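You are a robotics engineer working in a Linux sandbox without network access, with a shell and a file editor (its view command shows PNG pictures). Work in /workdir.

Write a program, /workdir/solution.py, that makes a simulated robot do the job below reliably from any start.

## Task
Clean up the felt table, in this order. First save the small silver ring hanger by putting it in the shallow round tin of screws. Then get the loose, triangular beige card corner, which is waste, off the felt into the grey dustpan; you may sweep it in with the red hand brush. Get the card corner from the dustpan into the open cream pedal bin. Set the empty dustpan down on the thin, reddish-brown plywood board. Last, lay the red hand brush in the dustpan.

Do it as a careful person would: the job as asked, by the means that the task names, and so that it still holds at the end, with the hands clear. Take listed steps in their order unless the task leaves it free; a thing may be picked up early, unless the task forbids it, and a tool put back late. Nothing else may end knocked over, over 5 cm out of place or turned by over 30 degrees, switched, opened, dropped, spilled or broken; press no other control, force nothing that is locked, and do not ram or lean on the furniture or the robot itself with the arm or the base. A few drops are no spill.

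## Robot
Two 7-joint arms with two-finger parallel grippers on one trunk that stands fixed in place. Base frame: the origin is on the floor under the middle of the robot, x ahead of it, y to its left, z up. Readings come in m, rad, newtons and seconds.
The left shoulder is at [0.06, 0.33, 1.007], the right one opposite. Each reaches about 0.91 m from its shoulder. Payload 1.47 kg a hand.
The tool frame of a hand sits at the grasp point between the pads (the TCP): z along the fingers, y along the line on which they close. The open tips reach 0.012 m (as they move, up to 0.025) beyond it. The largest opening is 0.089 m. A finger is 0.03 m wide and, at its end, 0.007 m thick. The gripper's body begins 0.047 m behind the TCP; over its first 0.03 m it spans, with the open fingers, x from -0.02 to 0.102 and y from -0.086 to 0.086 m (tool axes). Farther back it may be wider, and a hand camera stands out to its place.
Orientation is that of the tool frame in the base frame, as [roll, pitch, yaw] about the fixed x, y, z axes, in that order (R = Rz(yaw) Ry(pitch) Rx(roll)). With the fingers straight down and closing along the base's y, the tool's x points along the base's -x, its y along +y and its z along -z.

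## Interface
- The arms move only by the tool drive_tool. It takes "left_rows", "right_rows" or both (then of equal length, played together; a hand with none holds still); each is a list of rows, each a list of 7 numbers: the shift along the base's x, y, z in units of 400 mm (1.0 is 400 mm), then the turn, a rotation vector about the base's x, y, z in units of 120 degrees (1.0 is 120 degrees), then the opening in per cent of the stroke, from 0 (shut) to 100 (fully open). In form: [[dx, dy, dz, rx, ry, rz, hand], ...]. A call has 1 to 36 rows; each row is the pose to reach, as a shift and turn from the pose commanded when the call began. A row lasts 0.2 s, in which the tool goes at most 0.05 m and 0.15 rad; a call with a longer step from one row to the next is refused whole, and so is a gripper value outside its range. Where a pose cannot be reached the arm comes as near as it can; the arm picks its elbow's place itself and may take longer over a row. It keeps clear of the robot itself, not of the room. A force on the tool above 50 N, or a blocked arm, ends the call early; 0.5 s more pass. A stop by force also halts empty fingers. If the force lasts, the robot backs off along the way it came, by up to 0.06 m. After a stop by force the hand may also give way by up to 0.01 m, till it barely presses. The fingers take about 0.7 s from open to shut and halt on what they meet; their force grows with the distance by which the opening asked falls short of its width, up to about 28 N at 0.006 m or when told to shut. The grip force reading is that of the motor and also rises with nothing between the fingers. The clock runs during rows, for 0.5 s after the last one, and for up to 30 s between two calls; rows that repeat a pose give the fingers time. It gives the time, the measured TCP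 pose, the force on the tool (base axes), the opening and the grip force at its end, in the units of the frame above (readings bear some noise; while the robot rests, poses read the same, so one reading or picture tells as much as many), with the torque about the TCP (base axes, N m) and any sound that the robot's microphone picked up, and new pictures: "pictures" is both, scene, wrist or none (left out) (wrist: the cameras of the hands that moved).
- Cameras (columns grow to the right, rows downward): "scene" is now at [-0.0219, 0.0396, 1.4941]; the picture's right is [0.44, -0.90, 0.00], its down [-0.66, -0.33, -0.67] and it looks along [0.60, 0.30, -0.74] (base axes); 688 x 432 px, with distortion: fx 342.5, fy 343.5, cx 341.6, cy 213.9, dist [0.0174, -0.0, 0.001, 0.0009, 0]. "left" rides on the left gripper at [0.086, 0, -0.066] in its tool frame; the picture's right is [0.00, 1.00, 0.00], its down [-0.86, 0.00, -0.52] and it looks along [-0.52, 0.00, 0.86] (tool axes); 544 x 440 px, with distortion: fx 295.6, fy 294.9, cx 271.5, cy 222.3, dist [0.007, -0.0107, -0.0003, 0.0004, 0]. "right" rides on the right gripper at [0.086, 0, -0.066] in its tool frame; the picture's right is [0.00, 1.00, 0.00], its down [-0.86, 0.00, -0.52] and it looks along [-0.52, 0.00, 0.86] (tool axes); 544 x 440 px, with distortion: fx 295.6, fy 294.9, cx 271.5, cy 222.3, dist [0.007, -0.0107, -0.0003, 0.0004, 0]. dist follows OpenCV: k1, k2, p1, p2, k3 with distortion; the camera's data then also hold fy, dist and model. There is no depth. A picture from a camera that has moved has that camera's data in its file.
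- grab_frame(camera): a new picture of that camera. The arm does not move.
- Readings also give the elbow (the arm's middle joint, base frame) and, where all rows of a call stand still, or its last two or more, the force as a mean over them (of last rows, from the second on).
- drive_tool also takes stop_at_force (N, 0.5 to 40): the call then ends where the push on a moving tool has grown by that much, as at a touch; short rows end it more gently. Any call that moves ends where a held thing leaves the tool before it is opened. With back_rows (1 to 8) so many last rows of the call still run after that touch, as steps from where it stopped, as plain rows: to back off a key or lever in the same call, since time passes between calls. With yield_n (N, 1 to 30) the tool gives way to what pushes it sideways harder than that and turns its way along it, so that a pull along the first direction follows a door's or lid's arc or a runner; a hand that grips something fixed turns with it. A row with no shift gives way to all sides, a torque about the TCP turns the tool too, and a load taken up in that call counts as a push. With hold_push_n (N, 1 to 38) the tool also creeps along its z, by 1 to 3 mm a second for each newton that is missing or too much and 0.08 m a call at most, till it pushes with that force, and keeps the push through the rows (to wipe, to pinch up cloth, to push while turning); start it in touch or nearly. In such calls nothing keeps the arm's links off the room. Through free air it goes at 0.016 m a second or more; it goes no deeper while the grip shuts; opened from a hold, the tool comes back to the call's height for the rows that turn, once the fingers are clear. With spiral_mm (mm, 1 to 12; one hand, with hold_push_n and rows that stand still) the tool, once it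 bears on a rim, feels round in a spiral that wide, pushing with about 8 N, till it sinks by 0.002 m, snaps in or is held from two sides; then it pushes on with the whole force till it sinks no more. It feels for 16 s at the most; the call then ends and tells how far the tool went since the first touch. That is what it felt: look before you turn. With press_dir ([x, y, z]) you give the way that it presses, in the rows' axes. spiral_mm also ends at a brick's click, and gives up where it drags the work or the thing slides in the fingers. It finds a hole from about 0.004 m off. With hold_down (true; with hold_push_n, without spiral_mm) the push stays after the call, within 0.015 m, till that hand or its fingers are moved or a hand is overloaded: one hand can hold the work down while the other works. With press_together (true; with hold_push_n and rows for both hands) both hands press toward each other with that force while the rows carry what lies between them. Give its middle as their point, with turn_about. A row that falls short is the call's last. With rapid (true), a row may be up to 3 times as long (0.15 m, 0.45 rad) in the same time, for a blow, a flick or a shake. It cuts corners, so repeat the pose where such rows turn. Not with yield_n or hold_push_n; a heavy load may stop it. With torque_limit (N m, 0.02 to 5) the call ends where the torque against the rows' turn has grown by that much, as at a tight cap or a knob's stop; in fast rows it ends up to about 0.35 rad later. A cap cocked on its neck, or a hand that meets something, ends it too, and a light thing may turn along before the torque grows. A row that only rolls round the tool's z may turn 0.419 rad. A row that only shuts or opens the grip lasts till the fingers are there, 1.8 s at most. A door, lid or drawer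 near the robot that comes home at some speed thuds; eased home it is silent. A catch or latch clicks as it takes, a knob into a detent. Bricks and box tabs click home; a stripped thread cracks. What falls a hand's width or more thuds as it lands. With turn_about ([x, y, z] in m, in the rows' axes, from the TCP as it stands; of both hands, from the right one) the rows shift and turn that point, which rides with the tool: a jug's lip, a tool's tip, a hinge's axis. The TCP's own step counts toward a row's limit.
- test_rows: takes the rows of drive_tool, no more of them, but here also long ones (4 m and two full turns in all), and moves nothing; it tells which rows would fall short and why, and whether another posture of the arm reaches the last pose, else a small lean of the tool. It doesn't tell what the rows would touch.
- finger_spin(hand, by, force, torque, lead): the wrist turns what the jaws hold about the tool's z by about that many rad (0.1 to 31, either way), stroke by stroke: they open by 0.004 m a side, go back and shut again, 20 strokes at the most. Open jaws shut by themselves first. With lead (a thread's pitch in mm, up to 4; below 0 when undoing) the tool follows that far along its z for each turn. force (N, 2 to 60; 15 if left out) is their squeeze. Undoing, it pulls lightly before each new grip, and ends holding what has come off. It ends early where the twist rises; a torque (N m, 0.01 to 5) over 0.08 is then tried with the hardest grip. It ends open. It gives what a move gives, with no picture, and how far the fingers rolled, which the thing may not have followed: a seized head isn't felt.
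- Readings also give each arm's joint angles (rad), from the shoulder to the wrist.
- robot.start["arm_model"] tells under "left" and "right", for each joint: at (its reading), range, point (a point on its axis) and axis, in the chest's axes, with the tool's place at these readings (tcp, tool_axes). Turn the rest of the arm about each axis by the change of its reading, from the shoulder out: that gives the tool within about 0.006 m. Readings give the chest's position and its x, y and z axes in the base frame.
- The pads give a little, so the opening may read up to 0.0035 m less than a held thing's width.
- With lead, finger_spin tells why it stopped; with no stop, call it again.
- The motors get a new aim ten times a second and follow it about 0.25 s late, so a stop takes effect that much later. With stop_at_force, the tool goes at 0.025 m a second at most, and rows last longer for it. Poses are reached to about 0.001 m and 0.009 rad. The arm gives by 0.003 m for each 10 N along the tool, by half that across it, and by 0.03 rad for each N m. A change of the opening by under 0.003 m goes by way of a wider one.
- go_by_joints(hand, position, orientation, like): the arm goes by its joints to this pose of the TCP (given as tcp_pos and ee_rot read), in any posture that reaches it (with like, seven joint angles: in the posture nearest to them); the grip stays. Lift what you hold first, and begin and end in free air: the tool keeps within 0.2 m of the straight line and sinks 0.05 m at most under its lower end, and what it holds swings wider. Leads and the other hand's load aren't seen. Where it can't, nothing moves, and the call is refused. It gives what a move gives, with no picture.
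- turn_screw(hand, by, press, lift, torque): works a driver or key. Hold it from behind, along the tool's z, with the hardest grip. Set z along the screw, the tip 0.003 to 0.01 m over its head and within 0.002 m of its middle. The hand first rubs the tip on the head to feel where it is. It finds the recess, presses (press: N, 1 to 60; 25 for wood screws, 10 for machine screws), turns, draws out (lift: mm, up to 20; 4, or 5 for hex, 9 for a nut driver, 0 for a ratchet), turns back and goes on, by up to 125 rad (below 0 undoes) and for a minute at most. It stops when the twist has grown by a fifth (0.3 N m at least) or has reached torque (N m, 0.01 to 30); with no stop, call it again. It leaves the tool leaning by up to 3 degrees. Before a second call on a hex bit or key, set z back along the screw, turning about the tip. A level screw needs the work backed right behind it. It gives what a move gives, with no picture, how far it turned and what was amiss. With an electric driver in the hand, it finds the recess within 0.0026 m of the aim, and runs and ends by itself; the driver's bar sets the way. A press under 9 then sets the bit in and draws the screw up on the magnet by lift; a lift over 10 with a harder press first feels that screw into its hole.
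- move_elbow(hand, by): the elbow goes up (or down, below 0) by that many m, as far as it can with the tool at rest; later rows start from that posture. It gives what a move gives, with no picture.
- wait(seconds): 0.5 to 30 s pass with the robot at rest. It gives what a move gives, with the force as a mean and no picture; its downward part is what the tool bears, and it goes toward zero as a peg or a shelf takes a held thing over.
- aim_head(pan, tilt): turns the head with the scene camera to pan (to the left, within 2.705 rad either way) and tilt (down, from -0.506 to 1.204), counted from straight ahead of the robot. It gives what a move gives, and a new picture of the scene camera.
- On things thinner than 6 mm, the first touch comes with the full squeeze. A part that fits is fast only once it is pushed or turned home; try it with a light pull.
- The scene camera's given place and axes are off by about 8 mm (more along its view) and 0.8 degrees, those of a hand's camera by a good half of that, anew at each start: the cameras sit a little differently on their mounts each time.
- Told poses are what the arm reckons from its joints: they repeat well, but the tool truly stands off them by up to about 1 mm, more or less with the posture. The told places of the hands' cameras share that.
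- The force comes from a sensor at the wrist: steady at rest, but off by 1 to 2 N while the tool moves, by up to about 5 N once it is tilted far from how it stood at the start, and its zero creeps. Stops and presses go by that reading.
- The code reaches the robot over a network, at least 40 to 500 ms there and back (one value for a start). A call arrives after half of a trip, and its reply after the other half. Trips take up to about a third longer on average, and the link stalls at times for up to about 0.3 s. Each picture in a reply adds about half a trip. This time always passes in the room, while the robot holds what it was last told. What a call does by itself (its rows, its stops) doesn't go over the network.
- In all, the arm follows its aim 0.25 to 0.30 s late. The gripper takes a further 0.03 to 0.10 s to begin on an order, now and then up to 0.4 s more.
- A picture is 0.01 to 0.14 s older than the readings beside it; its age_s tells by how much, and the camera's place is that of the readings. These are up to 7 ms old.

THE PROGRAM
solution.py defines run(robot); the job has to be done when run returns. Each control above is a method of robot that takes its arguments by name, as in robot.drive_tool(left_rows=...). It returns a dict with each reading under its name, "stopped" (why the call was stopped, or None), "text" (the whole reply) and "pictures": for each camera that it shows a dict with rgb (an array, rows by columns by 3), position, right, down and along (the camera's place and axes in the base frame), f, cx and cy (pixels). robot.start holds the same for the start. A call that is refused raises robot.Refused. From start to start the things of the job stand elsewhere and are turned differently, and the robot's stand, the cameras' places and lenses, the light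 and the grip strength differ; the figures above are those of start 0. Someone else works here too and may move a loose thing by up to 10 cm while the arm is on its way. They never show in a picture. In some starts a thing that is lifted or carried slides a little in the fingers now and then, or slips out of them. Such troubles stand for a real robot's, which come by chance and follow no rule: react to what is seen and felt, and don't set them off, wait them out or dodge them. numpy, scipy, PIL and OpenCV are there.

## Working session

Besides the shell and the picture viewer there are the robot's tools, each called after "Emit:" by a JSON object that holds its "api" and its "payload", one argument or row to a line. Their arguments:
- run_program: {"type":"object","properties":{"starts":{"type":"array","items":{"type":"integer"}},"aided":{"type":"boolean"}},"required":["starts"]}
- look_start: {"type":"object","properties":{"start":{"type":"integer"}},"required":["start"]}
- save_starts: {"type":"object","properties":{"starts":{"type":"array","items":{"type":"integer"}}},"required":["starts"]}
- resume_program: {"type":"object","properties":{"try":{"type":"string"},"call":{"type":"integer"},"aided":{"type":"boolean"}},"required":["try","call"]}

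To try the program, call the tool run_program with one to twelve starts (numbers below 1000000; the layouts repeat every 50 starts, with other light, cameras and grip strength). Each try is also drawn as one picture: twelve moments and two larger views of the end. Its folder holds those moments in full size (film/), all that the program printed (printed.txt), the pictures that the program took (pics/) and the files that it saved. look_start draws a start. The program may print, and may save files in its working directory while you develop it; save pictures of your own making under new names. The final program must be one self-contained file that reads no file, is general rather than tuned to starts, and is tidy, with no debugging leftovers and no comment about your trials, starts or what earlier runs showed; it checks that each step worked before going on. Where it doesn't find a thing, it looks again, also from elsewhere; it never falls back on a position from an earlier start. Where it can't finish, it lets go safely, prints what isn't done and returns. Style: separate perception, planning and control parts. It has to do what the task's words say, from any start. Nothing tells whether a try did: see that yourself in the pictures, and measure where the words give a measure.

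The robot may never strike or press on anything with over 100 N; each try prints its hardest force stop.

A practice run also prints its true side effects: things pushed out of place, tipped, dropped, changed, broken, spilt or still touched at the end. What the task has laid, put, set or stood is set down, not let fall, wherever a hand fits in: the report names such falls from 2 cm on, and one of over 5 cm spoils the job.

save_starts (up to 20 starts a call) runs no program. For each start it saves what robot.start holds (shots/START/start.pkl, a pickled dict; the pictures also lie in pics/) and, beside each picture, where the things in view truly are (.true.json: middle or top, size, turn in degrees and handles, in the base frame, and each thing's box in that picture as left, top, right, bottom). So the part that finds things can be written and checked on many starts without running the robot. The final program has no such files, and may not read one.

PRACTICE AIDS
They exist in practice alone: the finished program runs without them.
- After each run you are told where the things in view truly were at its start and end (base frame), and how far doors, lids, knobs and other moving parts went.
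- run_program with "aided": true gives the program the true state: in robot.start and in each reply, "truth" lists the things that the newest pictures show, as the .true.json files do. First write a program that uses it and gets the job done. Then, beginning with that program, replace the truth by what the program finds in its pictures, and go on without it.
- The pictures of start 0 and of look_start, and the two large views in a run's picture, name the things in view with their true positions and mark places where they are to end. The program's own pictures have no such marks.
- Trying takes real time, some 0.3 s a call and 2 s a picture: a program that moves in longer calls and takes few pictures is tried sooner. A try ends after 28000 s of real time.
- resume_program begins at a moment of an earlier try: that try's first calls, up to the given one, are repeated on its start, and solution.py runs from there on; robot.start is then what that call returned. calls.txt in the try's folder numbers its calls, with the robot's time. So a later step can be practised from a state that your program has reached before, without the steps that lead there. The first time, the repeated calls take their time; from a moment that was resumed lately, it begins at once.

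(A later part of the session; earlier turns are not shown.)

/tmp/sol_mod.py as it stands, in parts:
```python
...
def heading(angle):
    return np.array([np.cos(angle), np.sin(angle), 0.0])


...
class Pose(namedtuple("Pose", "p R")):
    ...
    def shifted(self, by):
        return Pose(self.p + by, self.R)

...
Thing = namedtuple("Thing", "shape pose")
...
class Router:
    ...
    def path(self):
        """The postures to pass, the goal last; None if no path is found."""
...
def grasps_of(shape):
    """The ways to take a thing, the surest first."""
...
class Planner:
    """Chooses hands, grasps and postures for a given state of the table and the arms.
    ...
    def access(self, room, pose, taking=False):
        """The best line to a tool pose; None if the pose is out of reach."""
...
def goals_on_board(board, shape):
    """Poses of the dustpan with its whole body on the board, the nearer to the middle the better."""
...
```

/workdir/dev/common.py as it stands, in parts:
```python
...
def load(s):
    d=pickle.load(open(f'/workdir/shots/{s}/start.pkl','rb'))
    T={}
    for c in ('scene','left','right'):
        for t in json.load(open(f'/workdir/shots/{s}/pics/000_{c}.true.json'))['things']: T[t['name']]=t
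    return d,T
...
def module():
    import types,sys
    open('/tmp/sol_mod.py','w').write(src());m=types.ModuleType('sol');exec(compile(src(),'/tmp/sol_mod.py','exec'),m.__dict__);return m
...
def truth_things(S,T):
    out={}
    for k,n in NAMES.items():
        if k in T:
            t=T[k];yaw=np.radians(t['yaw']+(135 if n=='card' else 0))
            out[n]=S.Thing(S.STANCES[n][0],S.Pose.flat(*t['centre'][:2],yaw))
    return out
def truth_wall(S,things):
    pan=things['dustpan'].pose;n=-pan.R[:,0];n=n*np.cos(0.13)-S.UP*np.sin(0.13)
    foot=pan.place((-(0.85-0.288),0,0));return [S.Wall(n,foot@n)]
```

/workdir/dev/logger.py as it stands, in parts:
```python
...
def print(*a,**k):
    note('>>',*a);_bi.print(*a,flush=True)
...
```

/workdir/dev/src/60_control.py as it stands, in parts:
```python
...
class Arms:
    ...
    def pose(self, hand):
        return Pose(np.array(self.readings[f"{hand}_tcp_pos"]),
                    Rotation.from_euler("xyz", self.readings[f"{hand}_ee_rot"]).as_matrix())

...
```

Emit:
{"api": "run_program", "payload": {
  "starts": [51,52,53,54,55,56,57,58,59,60,61,62],
  "aided": true
}}

```text
start 51: the program ran to its end; ended at 207 s after 135 calls; force stops 0; side effects: none; picture: runs/026_start51/film.png
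truly, at the start (base frame, m): picture hanger middle [0.489, 0.38, 0.807], turned 0.0 degrees; screw tin middle [0.467, 0.003, 0.807], turned -64.0 degrees; card corner middle [0.43, -0.116, 0.813], turned -42.0 degrees; dustpan middle [0.37, 0.288, 0.832], turned -90.0 degrees; pedal bin middle [0.332, 0.667, 0.972], turned -108.0 degrees; plywood backing board middle [0.7, 0.35, 0.802], turned -90.0 degrees; hand brush middle [0.822, 0.647, 0.839], turned -7.0 degrees
truly, at the end (base frame, m): picture hanger middle [0.474, 0.003, 0.813], turned -27.0 degrees; screw tin middle [0.467, 0.003, 0.807], turned -64.0 degrees; dustpan middle [0.7, 0.349, 0.836], turned 90.0 degrees; pedal bin middle [0.332, 0.667, 0.972], turned -108.0 degrees; plywood backing board middle [0.7, 0.35, 0.802], turned -90.0 degrees; hand brush middle [0.686, 0.366, 0.846], turned 45.0 degrees; pedal bin lid middle [0.472, 0.62, 1.274], turned to 94.0 degrees (shut 0.0, open 94.0)
truly, parts that move: pedal bin lid turns from 0 (shut) to 94 (open) degrees: 94 at the start, 94 to 94 on the way, 94 at the end; stapler base turns from 170 (shut) to 0 (open) degrees: 0.2 at the start, 0.2 to 0.2 on the way, 0.2 at the end; stapler handle turns from 0 (shut) to 8 (open) degrees: -0 at the start, -0 to -0 on the way, -0 at the end; pedal turns from 0 (shut) to 6 (open) degrees: -0 at the start, -0 to -0 on the way, -0 at the end
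The table is cleaned up.

start 52: the program ran to its end; ended at 201 s after 134 calls; force stops 0; side effects: none; picture: runs/026_start52/film.png
truly, at the start (base frame, m): picture hanger middle [0.489, 0.28, 0.807], turned 0.0 degrees; screw tin middle [0.471, -0.146, 0.807], turned 110.0 degrees; card corner middle [0.402, -0.036, 0.813], turned -11.0 degrees; dustpan middle [0.37, 0.187, 0.832], turned -90.0 degrees; pedal bin middle [0.34, 0.51, 0.972], turned 0.0 degrees; plywood backing board middle [0.744, 0.359, 0.802], turned 106.0 degrees; hand brush middle [0.807, 0.664, 0.839], turned -167.0 degrees; pedal bin lid middle [0.34, 0.658, 1.274], turned to 94.0 degrees (shut 0.0, open 94.0)
truly, at the end (base frame, m): picture hanger middle [0.475, -0.144, 0.814], turned -50.0 degrees; screw tin middle [0.471, -0.146, 0.807], turned 110.0 degrees; dustpan middle [0.744, 0.358, 0.836], turned 105.0 degrees; pedal bin middle [0.34, 0.51, 0.972], turned 0.0 degrees; plywood backing board middle [0.744, 0.359, 0.802], turned 106.0 degrees; hand brush middle [0.763, 0.413, 0.847], turned 164.0 degrees; pedal bin lid middle [0.34, 0.658, 1.274], turned to 94.0 degrees (shut 0.0, open 94.0); pedal middle [0.34, 0.36, 0.839], turned to -0.0 degrees (shut 0.0, open 6.0); garden painting middle [0.744, 0.808, 1.222], turned 0.0 degrees
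truly, parts that move: pedal bin lid turns from 0 (shut) to 94 (open) degrees: 94 at the start, 94 to 94 on the way, 94 at the end; pedal turns from 0 (shut) to 6 (open) degrees: -0 at the start, -0 to -0 on the way, -0 at the end; stapler base turns from 170 (shut) to 0 (open) degrees: 0.1 at the start, 0.1 to 0.1 on the way, 0.1 at the end; stapler handle turns from 0 (shut) to 8 (open) degrees: -0 at the start, -0 to -0 on the way, -0 at the end
The table is cleaned up.

start 53: the program ran to its end; ended at 251 s after 150 calls; force stops 0; side effects: none; picture: runs/026_start53/film.png
truly, at the start (base frame, m): picture hanger middle [0.489, 0.38, 0.807], turned 0.0 degrees; screw tin middle [0.533, 0.0, 0.807], turned 172.0 degrees; card corner middle [0.412, 0.019, 0.813], turned 85.0 degrees; dustpan middle [0.37, 0.288, 0.832], turned -90.0 degrees; pedal bin middle [0.325, 0.646, 0.972], turned -97.0 degrees; plywood backing board middle [0.857, 0.391, 0.802], turned 0.0 degrees; hand brush middle [0.901, 0.652, 0.839], turned -162.0 degrees
truly, at the end (base frame, m): picture hanger middle [0.536, 0.002, 0.813], turned -40.0 degrees; screw tin middle [0.533, 0.0, 0.807], turned 172.0 degrees; dustpan middle [0.852, 0.39, 0.836], turned -180.0 degrees; pedal bin middle [0.325, 0.646, 0.972], turned -97.0 degrees; plywood backing board middle [0.857, 0.391, 0.802], turned 0.0 degrees; hand brush middle [0.84, 0.368, 0.846], turned 135.0 degrees; pedal bin lid middle [0.472, 0.627, 1.274], turned to 94.0 degrees (shut 0.0, open 94.0); pedal middle [0.176, 0.665, 0.839], turned to -0.0 degrees (shut 0.0, open 6.0)
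truly, parts that move: pedal bin lid turns from 0 (shut) to 94 (open) degrees: 94 at the start, 94 to 94 on the way, 94 at the end; pedal turns from 0 (shut) to 6 (open) degrees: -0 at the start, -0 to -0 on the way, -0 at the end; stapler base turns from 170 (shut) to 0 (open) degrees: 0.2 at the start, 0.2 to 0.2 on the way, 0.2 at the end; stapler handle turns from 0 (shut) to 8 (open) degrees: -0 at the start, -0 to -0 on the way, -0 at the end
The table is cleaned up.

start 54: the program ran to its end; ended at 229 s after 152 calls; force stops 0; side effects: none; picture: runs/026_start54/film.png
truly, at the start (base frame, m): picture hanger middle [0.489, 0.28, 0.807], turned 0.0 degrees; screw tin middle [0.564, -0.029, 0.807], turned -84.0 degrees; card corner middle [0.364, -0.362, 0.813], turned -99.0 degrees; dustpan middle [0.37, 0.188, 0.832], turned -90.0 degrees; pedal bin middle [0.35, 0.583, 0.972], turned -102.0 degrees; plywood backing board middle [0.775, 0.266, 0.802], turned -6.0 degrees; hand brush middle [0.69, 0.554, 0.839], turned -10.0 degrees; pedal bin lid middle [0.495, 0.554, 1.274], turned to 94.0 degrees (shut 0.0, open 94.0)
truly, at the end (base frame, m): picture hanger middle [0.573, -0.028, 0.813], turned -20.0 degrees; screw tin middle [0.564, -0.029, 0.807], turned -84.0 degrees; dustpan middle [0.771, 0.264, 0.836], turned 174.0 degrees; pedal bin middle [0.35, 0.583, 0.972], turned -101.0 degrees; plywood backing board middle [0.775, 0.266, 0.802], turned -6.0 degrees; hand brush middle [0.752, 0.279, 0.846], turned -141.0 degrees; pedal bin lid middle [0.495, 0.554, 1.274], turned to 94.0 degrees (shut 0.0, open 94.0); pedal middle [0.203, 0.613, 0.839], turned to -0.0 degrees (shut 0.0, open 6.0)
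truly, parts that move: pedal bin lid turns from 0 (shut) to 94 (open) degrees: 94 at the start, 94 to 94 on the way, 94 at the end; pedal turns from 0 (shut) to 6 (open) degrees: -0 at the start, -0 to -0 on the way, -0 at the end; stapler base turns from 170 (shut) to 0 (open) degrees: 0.2 at the start, 0.2 to 0.2 on the way, 0.2 at the end; stapler handle turns from 0 (shut) to 8 (open) degrees: -0 at the start, -0 to -0 on the way, -0 at the end
The table is cleaned up.

start 55: the program ran to its end; ended at 214 s after 147 calls; force stops 0; side effects: none; picture: runs/026_start55/film.png
truly, at the start (base frame, m): picture hanger middle [0.489, 0.28, 0.807], turned 0.0 degrees; screw tin middle [0.557, -0.078, 0.807], turned -140.0 degrees; card corner middle [0.268, -0.184, 0.813], turned -147.0 degrees; dustpan middle [0.37, 0.188, 0.832], turned -90.0 degrees; pedal bin middle [0.323, 0.579, 0.973], turned -172.0 degrees; plywood backing board middle [0.7, 0.25, 0.802], turned -90.0 degrees; hand brush middle [0.58, 0.583, 0.839], turned 117.0 degrees; pedal bin lid middle [0.343, 0.43, 1.274], turned to 94.0 degrees (shut 0.0, open 94.0)
truly, at the end (base frame, m): screw tin middle [0.557, -0.078, 0.807], turned -140.0 degrees; dustpan middle [0.697, 0.249, 0.836], turned 90.0 degrees; pedal bin middle [0.323, 0.579, 0.973], turned -172.0 degrees; plywood backing board middle [0.7, 0.25, 0.802], turned -90.0 degrees; hand brush middle [0.684, 0.266, 0.846], turned 47.0 degrees; pedal bin lid middle [0.343, 0.43, 1.274], turned to 94.0 degrees (shut 0.0, open 94.0)
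truly, parts that move: pedal bin lid turns from 0 (shut) to 94 (open) degrees: 94 at the start, 94 to 94 on the way, 94 at the end; stapler base turns from 170 (shut) to 0 (open) degrees: 0.2 at the start, 0.2 to 0.2 on the way, 0.2 at the end; stapler handle turns from 0 (shut) to 8 (open) degrees: -0 at the start, -0 to -0 on the way, -0 at the end; pedal turns from 0 (shut) to 6 (open) degrees: -0 at the start, -0 to -0 on the way, -0 at the end
The table is cleaned up.

start 56: the program ran to its end; ended at 225 s after 143 calls; force stops 0; side effects: none; picture: runs/026_start56/film.png
truly, at the start (base frame, m): picture hanger middle [0.489, 0.28, 0.807], turned 0.0 degrees; screw tin middle [0.472, -0.054, 0.807], turned -36.0 degrees; card corner middle [0.351, -0.064, 0.813], turned 1.0 degrees; dustpan middle [0.37, 0.188, 0.832], turned -90.0 degrees; pedal bin middle [0.312, 0.54, 0.972], turned -114.0 degrees; plywood backing board middle [0.7, 0.25, 0.802], turned -90.0 degrees; hand brush middle [0.602, 0.584, 0.839], turned -57.0 degrees; pedal bin lid middle [0.447, 0.48, 1.274], turned to 94.0 degrees (shut 0.0, open 94.0)
truly, at the end (base frame, m): picture hanger middle [0.475, -0.054, 0.811], turned -82.0 degrees; screw tin middle [0.472, -0.054, 0.807], turned -36.0 degrees; dustpan middle [0.696, 0.25, 0.836], turned 91.0 degrees; pedal bin middle [0.312, 0.54, 0.972], turned -114.0 degrees; plywood backing board middle [0.7, 0.25, 0.802], turned -90.0 degrees; hand brush middle [0.712, 0.267, 0.846], turned 135.0 degrees; pedal bin lid middle [0.447, 0.48, 1.274], turned to 94.0 degrees (shut 0.0, open 94.0)
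truly, parts that move: pedal bin lid turns from 0 (shut) to 94 (open) degrees: 94 at the start, 94 to 94 on the way, 94 at the end; stapler base turns from 170 (shut) to 0 (open) degrees: 0.2 at the start, 0.2 to 0.2 on the way, 0.2 at the end; stapler handle turns from 0 (shut) to 8 (open) degrees: -0 at the start, -0 to -0 on the way, -0 at the end; pedal turns from 0 (shut) to 6 (open) degrees: -0 at the start, -0 to -0 on the way, -0 at the end
The table is cleaned up.

start 57: the program ran to its end; ended at 213 s after 142 calls; force stops 0; side effects: none; picture: runs/026_start57/film.png
truly, at the start (base frame, m): picture hanger middle [0.489, 0.33, 0.807], turned 0.0 degrees; screw tin middle [0.543, -0.078, 0.807], turned -164.0 degrees; card corner middle [0.328, -0.113, 0.813], turned 40.0 degrees; dustpan middle [0.37, 0.238, 0.832], turned -90.0 degrees; pedal bin middle [0.351, 0.614, 0.972], turned 168.0 degrees; plywood backing board middle [0.733, 0.279, 0.802], turned -174.0 degrees; hand brush middle [0.688, 0.638, 0.839], turned -42.0 degrees; pedal bin lid middle [0.32, 0.469, 1.274], turned to 94.0 degrees (shut 0.0, open 94.0)
truly, at the end (base frame, m): picture hanger middle [0.545, -0.074, 0.813], turned -24.0 degrees; screw tin middle [0.543, -0.078, 0.807], turned -164.0 degrees; dustpan middle [0.729, 0.281, 0.836], turned -173.0 degrees; pedal bin middle [0.351, 0.614, 0.972], turned 168.0 degrees; plywood backing board middle [0.733, 0.279, 0.802], turned -174.0 degrees; hand brush middle [0.709, 0.267, 0.846], turned 130.0 degrees; pedal bin lid middle [0.32, 0.469, 1.274], turned to 94.0 degrees (shut 0.0, open 94.0)
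truly, parts that move: pedal bin lid turns from 0 (shut) to 94 (open) degrees: 94 at the start, 94 to 94 on the way, 94 at the end; stapler base turns from 170 (shut) to 0 (open) degrees: 0.2 at the start, 0.2 to 0.2 on the way, 0.2 at the end; stapler handle turns from 0 (shut) to 8 (open) degrees: -0 at the start, -0 to -0 on the way, -0 at the end; pedal turns from 0 (shut) to 6 (open) degrees: -0 at the start, -0 to -0 on the way, -0 at the end
The table is cleaned up.

start 58: the program ran to its end; ended at 208 s after 139 calls; force stops 0; side effects: none; picture: runs/026_start58/film.png
truly, at the start (base frame, m): picture hanger middle [0.539, 0.23, 0.807], turned 0.0 degrees; screw tin middle [0.52, -0.109, 0.807], turned -123.0 degrees; card corner middle [0.389, -0.264, 0.813], turned -59.0 degrees; dustpan middle [0.42, 0.138, 0.832], turned -90.0 degrees; pedal bin middle [0.363, 0.488, 0.972], turned -97.0 degrees; plywood backing board middle [0.825, 0.294, 0.802], turned 112.0 degrees; hand brush middle [0.689, 0.647, 0.839], turned 3.0 degrees; pedal bin lid middle [0.51, 0.469, 1.274], turned to 94.0 degrees (shut 0.0, open 94.0)
truly, at the end (base frame, m): picture hanger middle [0.528, -0.11, 0.813], turned -28.0 degrees; screw tin middle [0.52, -0.109, 0.807], turned -123.0 degrees; card corner middle [0.362, 0.495, 0.837], turned -42.0 degrees; dustpan middle [0.821, 0.295, 0.836], turned 112.0 degrees; pedal bin middle [0.363, 0.488, 0.972], turned -97.0 degrees; plywood backing board middle [0.825, 0.294, 0.802], turned 112.0 degrees; hand brush middle [0.753, 0.374, 0.826], turned -4.0 degrees; pedal bin lid middle [0.51, 0.469, 1.274], turned to 94.0 degrees (shut 0.0, open 94.0); pedal middle [0.214, 0.507, 0.839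], turned to -0.0 degrees (shut 0.0, open 6.0)
truly, parts that move: pedal bin lid turns from 0 (shut) to 94 (open) degrees: 94 at the start, 94 to 94 on the way, 94 at the end; pedal turns from 0 (shut) to 6 (open) degrees: -0 at the start, -0 to -0 on the way, -0 at the end; stapler base turns from 170 (shut) to 0 (open) degrees: 0.2 at the start, 0.2 to 0.2 on the way, 0.2 at the end; stapler handle turns from 0 (shut) to 8 (open) degrees: -0 at the start, -0 to -0 on the way, -0 at the end
relay brush direct 4.7 None 0s
The table is cleaned up.

start 59: the program ran to its end; ended at 250 s after 170 calls; force stops 0; side effects: none; picture: runs/026_start59/film.png
truly, at the start (base frame, m): picture hanger middle [0.544, -0.572, 0.807], turned -45.0 degrees; screw tin middle [0.308, -0.901, 0.807], turned 70.0 degrees; card corner middle [0.221, -0.78, 0.813], turned 97.0 degrees; dustpan middle [0.394, -0.553, 0.832], turned -135.0 degrees; pedal bin middle [0.569, -0.251, 0.972], turned 144.0 degrees; plywood backing board middle [0.728, -0.799, 0.802], turned 130.0 degrees; pedal bin lid middle [0.482, -0.37, 1.274], turned to 94.0 degrees (shut 0.0, open 94.0)
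truly, at the end (base frame, m): picture hanger middle [0.314, -0.905, 0.814], turned -90.0 degrees; screw tin middle [0.308, -0.901, 0.807], turned 70.0 degrees; dustpan middle [0.738, -0.798, 0.836], turned 130.0 degrees; pedal bin middle [0.569, -0.251, 0.972], turned 144.0 degrees; plywood backing board middle [0.728, -0.799, 0.802], turned 130.0 degrees; hand brush middle [0.745, -0.733, 0.847], turned -123.0 degrees; pedal bin lid middle [0.482, -0.37, 1.274], turned to 94.0 degrees (shut 0.0, open 94.0)
truly, parts that move: pedal bin lid turns from 0 (shut) to 94 (open) degrees: 94 at the start, 94 to 94 on the way, 94 at the end; stapler base turns from 170 (shut) to 0 (open) degrees: 0.2 at the start, 0.2 to 0.2 on the way, 0.2 at the end; stapler handle turns from 0 (shut) to 8 (open) degrees: -0 at the start, -0 to -0 on the way, -0 at the end; pedal turns from 0 (shut) to 6 (open) degrees: -0 at the start, -0 to -0 on the way, -0 at the end
Trying again: the card is not where it was.
The table is cleaned up.

start 60: the program ran to its end; ended at 230 s after 155 calls; force stops 0; side effects: none; picture: runs/026_start60/film.png
truly, at the start (base frame, m): picture hanger middle [0.489, 0.28, 0.807], turned 0.0 degrees; screw tin middle [0.443, -0.178, 0.807], turned 177.0 degrees; card corner middle [0.229, -0.114, 0.813], turned 127.0 degrees; dustpan middle [0.37, 0.188, 0.832], turned -90.0 degrees; pedal bin middle [0.336, 0.566, 0.972], turned 161.0 degrees; plywood backing board middle [0.7, 0.25, 0.802], turned -90.0 degrees; hand brush middle [0.887, 0.589, 0.839], turned -111.0 degrees; pedal bin lid middle [0.288, 0.426, 1.274], turned to 94.0 degrees (shut 0.0, open 94.0)
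truly, at the end (base frame, m): picture hanger middle [0.447, -0.186, 0.813], turned -84.0 degrees; screw tin middle [0.443, -0.178, 0.807], turned 177.0 degrees; dustpan middle [0.697, 0.249, 0.836], turned 90.0 degrees; pedal bin middle [0.336, 0.566, 0.972], turned 161.0 degrees; plywood backing board middle [0.7, 0.25, 0.802], turned -90.0 degrees; hand brush middle [0.731, 0.257, 0.846], turned 150.0 degrees; pedal bin lid middle [0.288, 0.426, 1.274], turned to 94.0 degrees (shut 0.0, open 94.0)
truly, parts that move: pedal bin lid turns from 0 (shut) to 94 (open) degrees: 94 at the start, 94 to 94 on the way, 94 at the end; stapler base turns from 170 (shut) to 0 (open) degrees: 0.2 at the start, 0.2 to 0.2 on the way, 0.2 at the end; stapler handle turns from 0 (shut) to 8 (open) degrees: -0 at the start, -0 to -0 on the way, -0 at the end; pedal turns from 0 (shut) to 6 (open) degrees: -0 at the start, -0 to -0 on the way, -0 at the end
Trying again: something has moved.
Trying again: the way down is not free.
The table is cleaned up.

start 61: the program ran to its end; ended at 189 s after 130 calls; force stops 0; side effects: none; picture: runs/026_start61/film.png
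truly, at the start (base frame, m): picture hanger middle [0.489, 0.33, 0.807], turned 0.0 degrees; screw tin middle [0.536, -0.042, 0.807], turned -56.0 degrees; card corner middle [0.304, -0.009, 0.813], turned 136.0 degrees; dustpan middle [0.37, 0.238, 0.832], turned -90.0 degrees; pedal bin middle [0.364, 0.638, 0.972], turned -9.0 degrees; plywood backing board middle [0.7, 0.3, 0.802], turned -90.0 degrees; hand brush middle [0.781, 0.62, 0.839], turned -34.0 degrees
truly, at the end (base frame, m): screw tin middle [0.536, -0.042, 0.807], turned -56.0 degrees; dustpan middle [0.698, 0.294, 0.836], turned 90.0 degrees; pedal bin middle [0.364, 0.638, 0.972], turned -9.0 degrees; plywood backing board middle [0.7, 0.3, 0.802], turned -90.0 degrees; hand brush middle [0.687, 0.342, 0.847], turned 44.0 degrees; pedal bin lid middle [0.387, 0.784, 1.274], turned to 94.0 degrees (shut 0.0, open 94.0); pedal middle [0.341, 0.49, 0.839], turned to -0.0 degrees (shut 0.0, open 6.0)
truly, parts that move: pedal turns from 0 (shut) to 6 (open) degrees: -0 at the start, -0 to -0 on the way, -0 at the end; stapler base turns from 170 (shut) to 0 (open) degrees: 0.2 at the start, 0.2 to 0.2 on the way, 0.2 at the end; stapler handle turns from 0 (shut) to 8 (open) degrees: -0 at the start, -0 to -0 on the way, -0 at the end; pedal bin lid turns from 0 (shut) to 94 (open) degrees: 94 at the start, 94 to 94 on the way, 94 at the end
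The table is cleaned up.

start 62: the program ran to its end; ended at 192 s after 130 calls; force stops 0; side effects: none; picture: runs/026_start62/film.png
truly, at the start (base frame, m): picture hanger middle [0.489, 0.33, 0.807], turned 0.0 degrees; screw tin middle [0.549, -0.031, 0.807], turned -49.0 degrees; card corner middle [0.367, -0.136, 0.813], turned 28.0 degrees; dustpan middle [0.37, 0.238, 0.832], turned -90.0 degrees; pedal bin middle [0.321, 0.584, 0.972], turned -73.0 degrees; plywood backing board middle [0.7, 0.3, 0.802], turned -90.0 degrees; hand brush middle [0.719, 0.613, 0.839], turned 2.0 degrees
truly, at the end (base frame, m): picture hanger middle [0.551, -0.026, 0.812], turned -32.0 degrees; screw tin middle [0.549, -0.031, 0.807], turned -49.0 degrees; dustpan middle [0.699, 0.299, 0.836], turned 91.0 degrees; pedal bin middle [0.321, 0.584, 0.972], turned -73.0 degrees; plywood backing board middle [0.7, 0.3, 0.802], turned -90.0 degrees; hand brush middle [0.683, 0.315, 0.846], turned 45.0 degrees; pedal bin lid middle [0.462, 0.628, 1.274], turned to 94.0 degrees (shut 0.0, open 94.0); pedal middle [0.178, 0.539, 0.839], turned to -0.0 degrees (shut 0.0, open 6.0)
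truly, parts that move: pedal turns from 0 (shut) to 6 (open) degrees: -0 at the start, -0 to -0 on the way, -0 at the end; pedal bin lid turns from 0 (shut) to 94 (open) degrees: 94 at the start, 94 to 94 on the way, 94 at the end; stapler base turns from 170 (shut) to 0 (open) degrees: 0.2 at the start, 0.2 to 0.2 on the way, 0.2 at the end; stapler handle turns from 0 (shut) to 8 (open) degrees: -0 at the start, -0 to -0 on the way, -0 at the end
The table is cleaned up.
```

```bash
cd /workdir/dev; for s in 51 52 53 54 55 56 57 58 59 60 61 62; do python3 verdict.py 026_start$s | grep "start$s "; done; for s in 55 61; do grep -n "in tin\|in bin\|stowed" ../runs/026_start$s/log.txt; done; grep -c . ../runs/026_start59/log.txt; grep -B8 -A10 ">> Try" ../runs/026_start59/log.txt | cut -c1-180
```

```text
026_start51 hang(3 6 z13 y37 t50) card(-5 -51 z37 y-175 t0) dust(1 -0 z36 y-180 t0) brus(17 14 z46 y-45 t1)
026_start52 hang(1 -4 z14 y-160 t24) card(-12 -27 z37 y-40 t0) dust(-1 0 z36 y-1 t0) brus(48 -33 z47 y59 t0)
026_start53 hang(-3 -2 z13 y148 t29) card(47 -22 z37 y-66 t0) dust(-5 -1 z36 y-180 t0) brus(12 22 z46 y-45 t0)
026_start54 hang(-0 9 z13 y64 t50) card(11 -42 z37 y-94 t0) dust(-4 -2 z36 y-180 t0) brus(20 -13 z46 y45 t0)
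026_start55 hang(-2 9 z13 y88 t50) card(-52 16 z38 y96 t0) dust(1 -3 z36 y-180 t0) brus(17 13 z46 y-43 t1)
026_start56 hang(2 2 z11 y-46 t2) card(2 -86 z37 y-123 t0) dust(-0 -4 z36 y-179 t0) brus(17 -16 z46 y44 t0)
026_start57 hang(-3 -3 z13 y140 t28) card(62 30 z37 y25 t0) dust(4 -2 z36 y1 t0) brus(22 11 z46 y-57 t77)
026_start58 hang(-4 7 z13 y95 t50) card(-7 -2 z37 y55 t0) dust(2 3 z36 y0 t0) brus(99 33 z26 y-116 t80)
026_start59 hang(-2 -7 z14 y-160 t22) card(5 -12 z37 y25 t0) dust(-6 -8 z36 y0 t0) brus(45 -47 z47 y107 t0)
026_start60 hang(-4 8 z13 y99 t50) card(-16 -29 z37 y124 t0) dust(1 -3 z36 y-180 t0) brus(8 -34 z46 y60 t1)
026_start61 hang(3 3 z13 y15 t50) card(34 -45 z37 y128 t0) dust(6 -2 z36 y-180 t0) brus(48 11 z47 y-46 t2)
026_start62 hang(-2 5 z12 y17 t16) card(0 -74 z37 y-144 t0) dust(1 -1 z36 y-179 t0) brus(16 16 z46 y-46 t0)
54:  in tin 0.66
55:stowed hanger
119:  in bin 2084
120:stowed card
50:  in tin 0.47
51:stowed hanger
116:  in bin 1980
117:stowed card
256
===== take card None
 28   49.9 drive r p[ 0.314 -0.909  0.954] w0.0636 g0 F[0.4 0.1 0.1] 
 29   51.3 go_by r p[ 0.284 -0.849  1.118] w0.0636 g0 F[ 0.2 -0.1  0.2] 
 30   52.7 go_by r p[ 0.296 -0.795  1.105] w0.0636 g0 F[-0.1 -0.1  0. ] 
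 31   54.0 go_by r p[ 0.241 -0.798  0.939] w0.0636 g0 F[0.2 0.1 0.1] 
 32    0.0 grab_ right
  find card NO
 33   55.4 drive r p[ 0.243 -0.798  0.941] w0.0636 g0 F[0.2 0.  0.3] 
>> Trying again: the card is not where it was.
===== look card None
 34    0.0 grab_ right
  find card 2/1
  transfer right c0.3 g0.0 x0.00 lean 0 roll 0 0.3s
===== take card None
 35   57.0 drive r p[ 0.243 -0.798  0.941] w0.0636 g0 F[0.4 0.1 0.2] 
 36   58.4 go_by r p[ 0.241 -0.797  0.941] w0.0636 g0 F[ 0.4 -0.1  0.1] 
 37   59.8 go_by r p[ 0.241 -0.796  0.942] w0.0636 g0 F[0.3 0.1 0.1] 
 38   61.1 go_by r p[ 0.239 -0.795  0.941] w0.0636 g0 F[ 0.4  0.3 -0.2] 
 39   62.4 go_by r p[ 0.238 -0.794  0.941] w0.0636 g0 F[0.4 0.3 0.1] 
```

```bash
cd /workdir/dev; tail -22 ../runs/026_start57/log.txt | cut -c1-230; python3 - <<'E'
import cv2,numpy as np,glob
f=sorted(glob.glob('/workdir/runs/026_start57/pics/*.png'))[-4:];print(f)
ims=[cv2.resize(cv2.imread(x),(640,460)) for x in f]
cv2.imwrite('/workdir/view/a.png',np.vstack([np.hstack(ims[:2]),np.hstack(ims[2:])]))
E
```

```text
128    0.0 grab_ left
  find dustpan 2/0
129  195.6 drive l p[0.686 0.281 0.91 ] w0.0367 g26 F[ 0.9  0.5 -2.8]  [brush (0.709, 0.258, 0.886, 142.0, 7) rel[ 0.033 -0.001  0.024]]
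130    0.0 grab_ left
  find dustpan 1/0
131  198.4 drive l p[0.686 0.282 0.87 ] w0.0359 g23 F[ 0.6  0.3 -2.6] STOP stopped in row 3 (left hand): the force on the tool changed by as much as was asked; the commanded pose now li [brush (0.709, 0.259, 0.847, 142.0, 11) rel[
132  200.0 drive l p[0.686 0.283 0.871] w0.0558 g1 F[ 0.9  0.4 -0.6]  [brush (0.712, 0.263, 0.846, 142.0, 23) rel[ 0.033 -0.006  0.024]]
133  202.0 drive l p[0.685 0.283 0.984] w0.0558 g0 F[ 0.9  0.2 -0.8]  [brush (0.709, 0.267, 0.846, 130.0, 77) rel[ 0.028 -0.03   0.135]]
===== look brush None
134    0.0 grab_ left
  find brush* 43/1
===== end None None
  route 4 0.03 [0.08  0.064] 0.2s
135  203.9 go_by l p[0.661 0.182 1.047] w0.0558 g0 F[ 0.9  0.  -0.3] 
136  205.3 go_by l p[0.631 0.213 1.112] w0.0558 g0 F[ 1.2  0.  -0.8] 
137  206.5 go_by l p[0.576 0.198 1.147] w0.0558 g0 F[ 1.2  0.2 -0.9] 
138  207.8 go_by l p[0.499 0.159 1.187] w0.0558 g0 F[ 1.3  0.2 -1. ] 
139  209.2 go_by l p[0.377 0.214 1.231] w0.0558 g0 F[ 0.9  0.4 -0.2] 
140  210.4 go_by l p[0.262 0.283 1.273] w0.0558 g0 F[-0.2 -0.4 -0.2] 
141  212.2 go_by l p[0.26 0.33 1.25] w0.0558 g0 F[ 0.2  0.1 -0.1] 
142  213.2 aim_h 
>> The table is cleaned up.
['/workdir/runs/026_start57/pics/152_left.png', '/workdir/runs/026_start57/pics/154_left.png', '/workdir/runs/026_start57/pics/159_left.png', '/workdir/runs/026_start57/pics/168_scene.png']
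```

View /workdir/view/a.png

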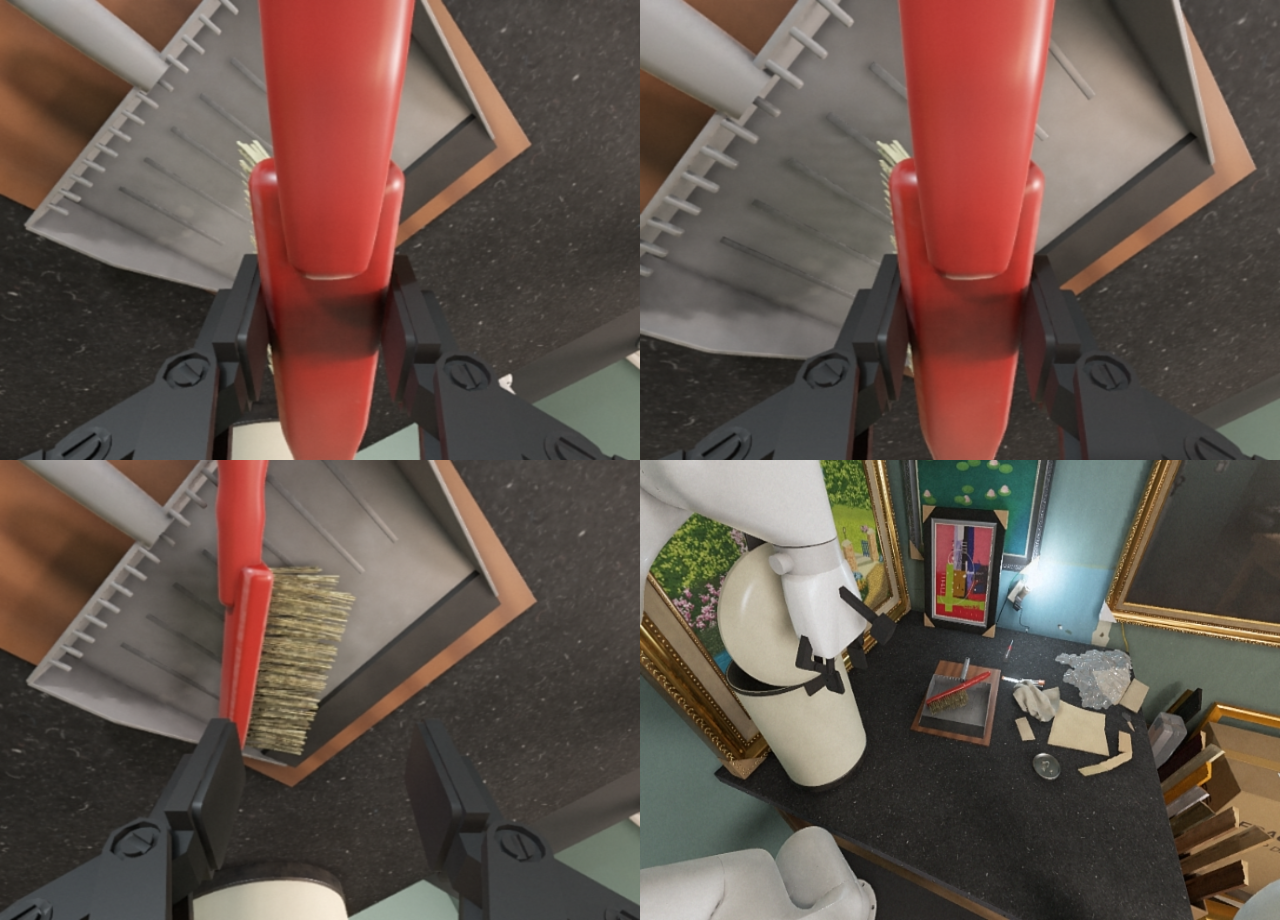

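```bash
cd /workdir/runs; grep -h "Trying again\|Stopping" 01[5-9]*/printed.txt 02*/printed.txt | sort | uniq -c | sort -rn; grep -l "slipped" */printed.txt | tr '\n' ' '; echo; python3 - <<'E'
import re,glob
# true jumps of things that were not in the hand
for f in sorted(glob.glob('/workdir/runs/02[1-6]*/log.txt')):
    last={};stage=None;out=[]
    for l in open(f):
        if l.startswith('====='): stage=l.split()[1:3]
        for n,v in re.findall(r'\[(hanger|tin|card|dustpan|board|brush|bin) \(([^)]*)\)',l):
            v=[float(x) for x in v.split(',')]
            if stage and stage[1]!=n and (n in('tin','board','bin') or n not in last or abs(v[0]-last[n][0])+abs(v[1]-last[n][1])>.02) and not (n=='card' and v[2]>.83): out.append('%s@%s%s'%(n,stage[0],stage[1]))
            elif stage and stage[1]==n and stage[0]=='take' and ('go_by' in l or 'grab' in l) and v[2]<.85: out.append('%s@take!'%n)
            last[n]=v
    if out: print(f.split('/')[3],out)
E
```

```text
     22 Trying again: no hand can take the card to the dustpan.
     15 Trying again: the way down is not free.
     14 Trying again: the card slipped out of the fingers.
     14 Trying again: no hand can take the brush to the dustpan.
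     14 Trying again: no free way for the arm.
     13 Trying again: the fingers did not get hold of the brush.
     10 Trying again: something has moved.
      6 Trying again: the hanger slipped out of the fingers.
      6 Trying again: the dustpan is not where it was.
      5 Trying again: the brush slipped out of the fingers.
      4 Stopping: too much has gone wrong.
      2 Trying again: the card is not where it was.
      2 Trying again: the brush lies on another side.
      2 Trying again: no hand can take the dustpan to the board.
      1 Trying again: the hanger is not where it was.
      1 Trying again: the arm does not take a posture.
      1 Trying again: a move was stopped on its way.
      1 Stopping: the board is not to be found.
013_start15/printed.txt 013_start2/printed.txt 013_start27/printed.txt 013_start8/printed.txt 013_start9/printed.txt 017_start3/printed.txt 018_start2/printed.txt 018_start3/printed.txt 019_start3/printed.txt 020_start7/printed.txt 022_start18/printed.txt 023_start22/printed.txt 
021_start8 ['dustpan@takehanger']
024_start35 ['dustpan@takehanger']
024_start38 ['dustpan@takehanger']
026_start60 ['dustpan@takehanger']
```

```bash
cd /workdir/runs; for r in 017_start3 018_start2 018_start3 019_start3 020_start7; do echo $r; sort $r/printed.txt | uniq -c | sort -rn | head -5; done; grep -n -B3 -A14 "slipped" 023_start22/log.txt | cut -c1-200 | head -50
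```

```text
017_start3
      2 Trying again: something has moved.
      1 Trying again: the way down is not free.
      1 Trying again: the hanger slipped out of the fingers.
      1 Trying again: the hanger is not where it was.
      1 Trying again: the brush slipped out of the fingers.
018_start2
      9 Trying again: the card slipped out of the fingers.
      1 relay card direct 12.0 None 0s
      1 Trying again: the way down is not free.
      1 Trying again: no hand can take the card to the dustpan.
      1 The table is cleaned up.
018_start3
      5 Trying again: the hanger slipped out of the fingers.
      4 relay card direct 12.0 None 0s
      4 Trying again: the card slipped out of the fingers.
      4 Trying again: no hand can take the card to the dustpan.
      2 Trying again: the way down is not free.
019_start3
      2 Trying again: the brush slipped out of the fingers.
      1 The table is cleaned up.
020_start7
      1 Trying again: the card slipped out of the fingers.
      1 The table is cleaned up.
172-113  178.9 drive l p[0.809 0.577 0.86 ] w0.0609 g0 F[-0.3  0.2  0.3] 
173-114  181.1 drive l p[0.809 0.577 0.861] w0.0360 g28 F[-0.2 -0.3  0.5] 
174-115  183.9 drive l p[0.809 0.576 0.976] w0.0000 g23 F[-0.5  0.   0.5] STOP stopped in row 6 (left hand): the held thing left the tool; the commanded pose is now the measured one SOUND ['heard: thu
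175:>> Trying again: the brush slipped out of the fingers.
176-===== look brush None
177-116    0.0 grab_ left
178-  find brush 2/-1
179-  transfer left c1.2 g0.4 x-0.04 lean 15 roll 0 0.2s
180-===== take brush None
181-117  185.8 drive l p[0.809 0.576 0.976] w0.0459 g0 F[-0.2  0.1  0.4] 
182-118  187.0 go_by l p[0.764 0.536 0.982] w0.0459 g0 F[-0.4  0.3  0.3] 
183-119    0.0 grab_ left
184-  find brush 2/-0
185-120  189.1 drive l p[0.767 0.537 0.907] w0.0459 g0 F[-0.2 -0.1  0.7] 
186-121    0.0 grab_ left
187-  find brush 2/-0
188-122  192.0 drive l p[0.767 0.537 0.866] w0.0459 g0 F[-0.2 -0.2  0.4] 
189-123  193.6 drive l p[0.767 0.537 0.866] w0.0360 g28 F[-0.1  0.2  0.6] 
```

```bash
cd /workdir/dev; cat > /tmp/l0b.py <<'E'
import sys,time; sys.path.insert(0,'/workdir/dev')
from common import *
from itertools import product
S=module();np.set_printoptions(precision=2,suppress=True,linewidth=200)
s=int(sys.argv[1]);d,T=load(s);th=truth_things(S,T);W=truth_wall(S,th);J={h:np.array(d[h+'_joint angles']) for h in S.HANDS}
pan=th["dustpan"].pose;front=(pan.R[:,1],pan.p@pan.R[:,1]-.205)
del th['card'],th['hanger'];b=th['brush'];bin0=th['bin']
for pan_on_board in (True,False):
  if pan_on_board: th['dustpan']=S.Thing(S.PAN,[g for g in S.goals_on_board(th['board'],S.PAN) if g.pose.yaw>0][0].pose)
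  else: th['dustpan']=S.Thing(S.PAN,pan)
  for r,a in product((0.04,0.06,0.08),(45,90,135,180)):
    th['bin']=S.Thing(S.BIN,bin0.pose.shifted(r*S.heading(np.radians(a))));P=S.Planner(th,W,front,J);out=[]
    for g in S.grasps_of(b.shape):
        room=P.room('left',g.opening,g.load,True);w=P.access(room,b.pose@g.pose,True)
        if w: out.append((round(g.cost+w.costs.min(),1),round(g.pose.p[0],2),round(np.degrees(np.arccos(-g.pose.R[2,2]))),round(np.degrees(np.arcsin(g.pose.R[2,1])))))
    print(pan_on_board,r,a,len(out),[tuple(map(float,o)) for o in sorted(out)[:3]],flush=True)
E
OMP_NUM_THREADS=1 timeout 500 python3 /tmp/l0b.py 0
```

```text
True 0.04 45 0 []
True 0.04 90 0 []
True 0.04 135 0 []
True 0.04 180 0 []
True 0.06 45 0 []
True 0.06 90 0 []
True 0.06 135 0 []
True 0.06 180 0 []
True 0.08 45 0 []
True 0.08 90 0 []
True 0.08 135 0 []
True 0.08 180 0 []
False 0.04 45 0 []
False 0.04 90 0 []
False 0.04 135 0 []
False 0.04 180 0 []
False 0.06 45 0 []
False 0.06 90 0 []
False 0.06 135 0 []
False 0.06 180 0 []
False 0.08 45 0 []
False 0.08 90 0 []
False 0.08 135 0 []
False 0.08 180 0 []
```

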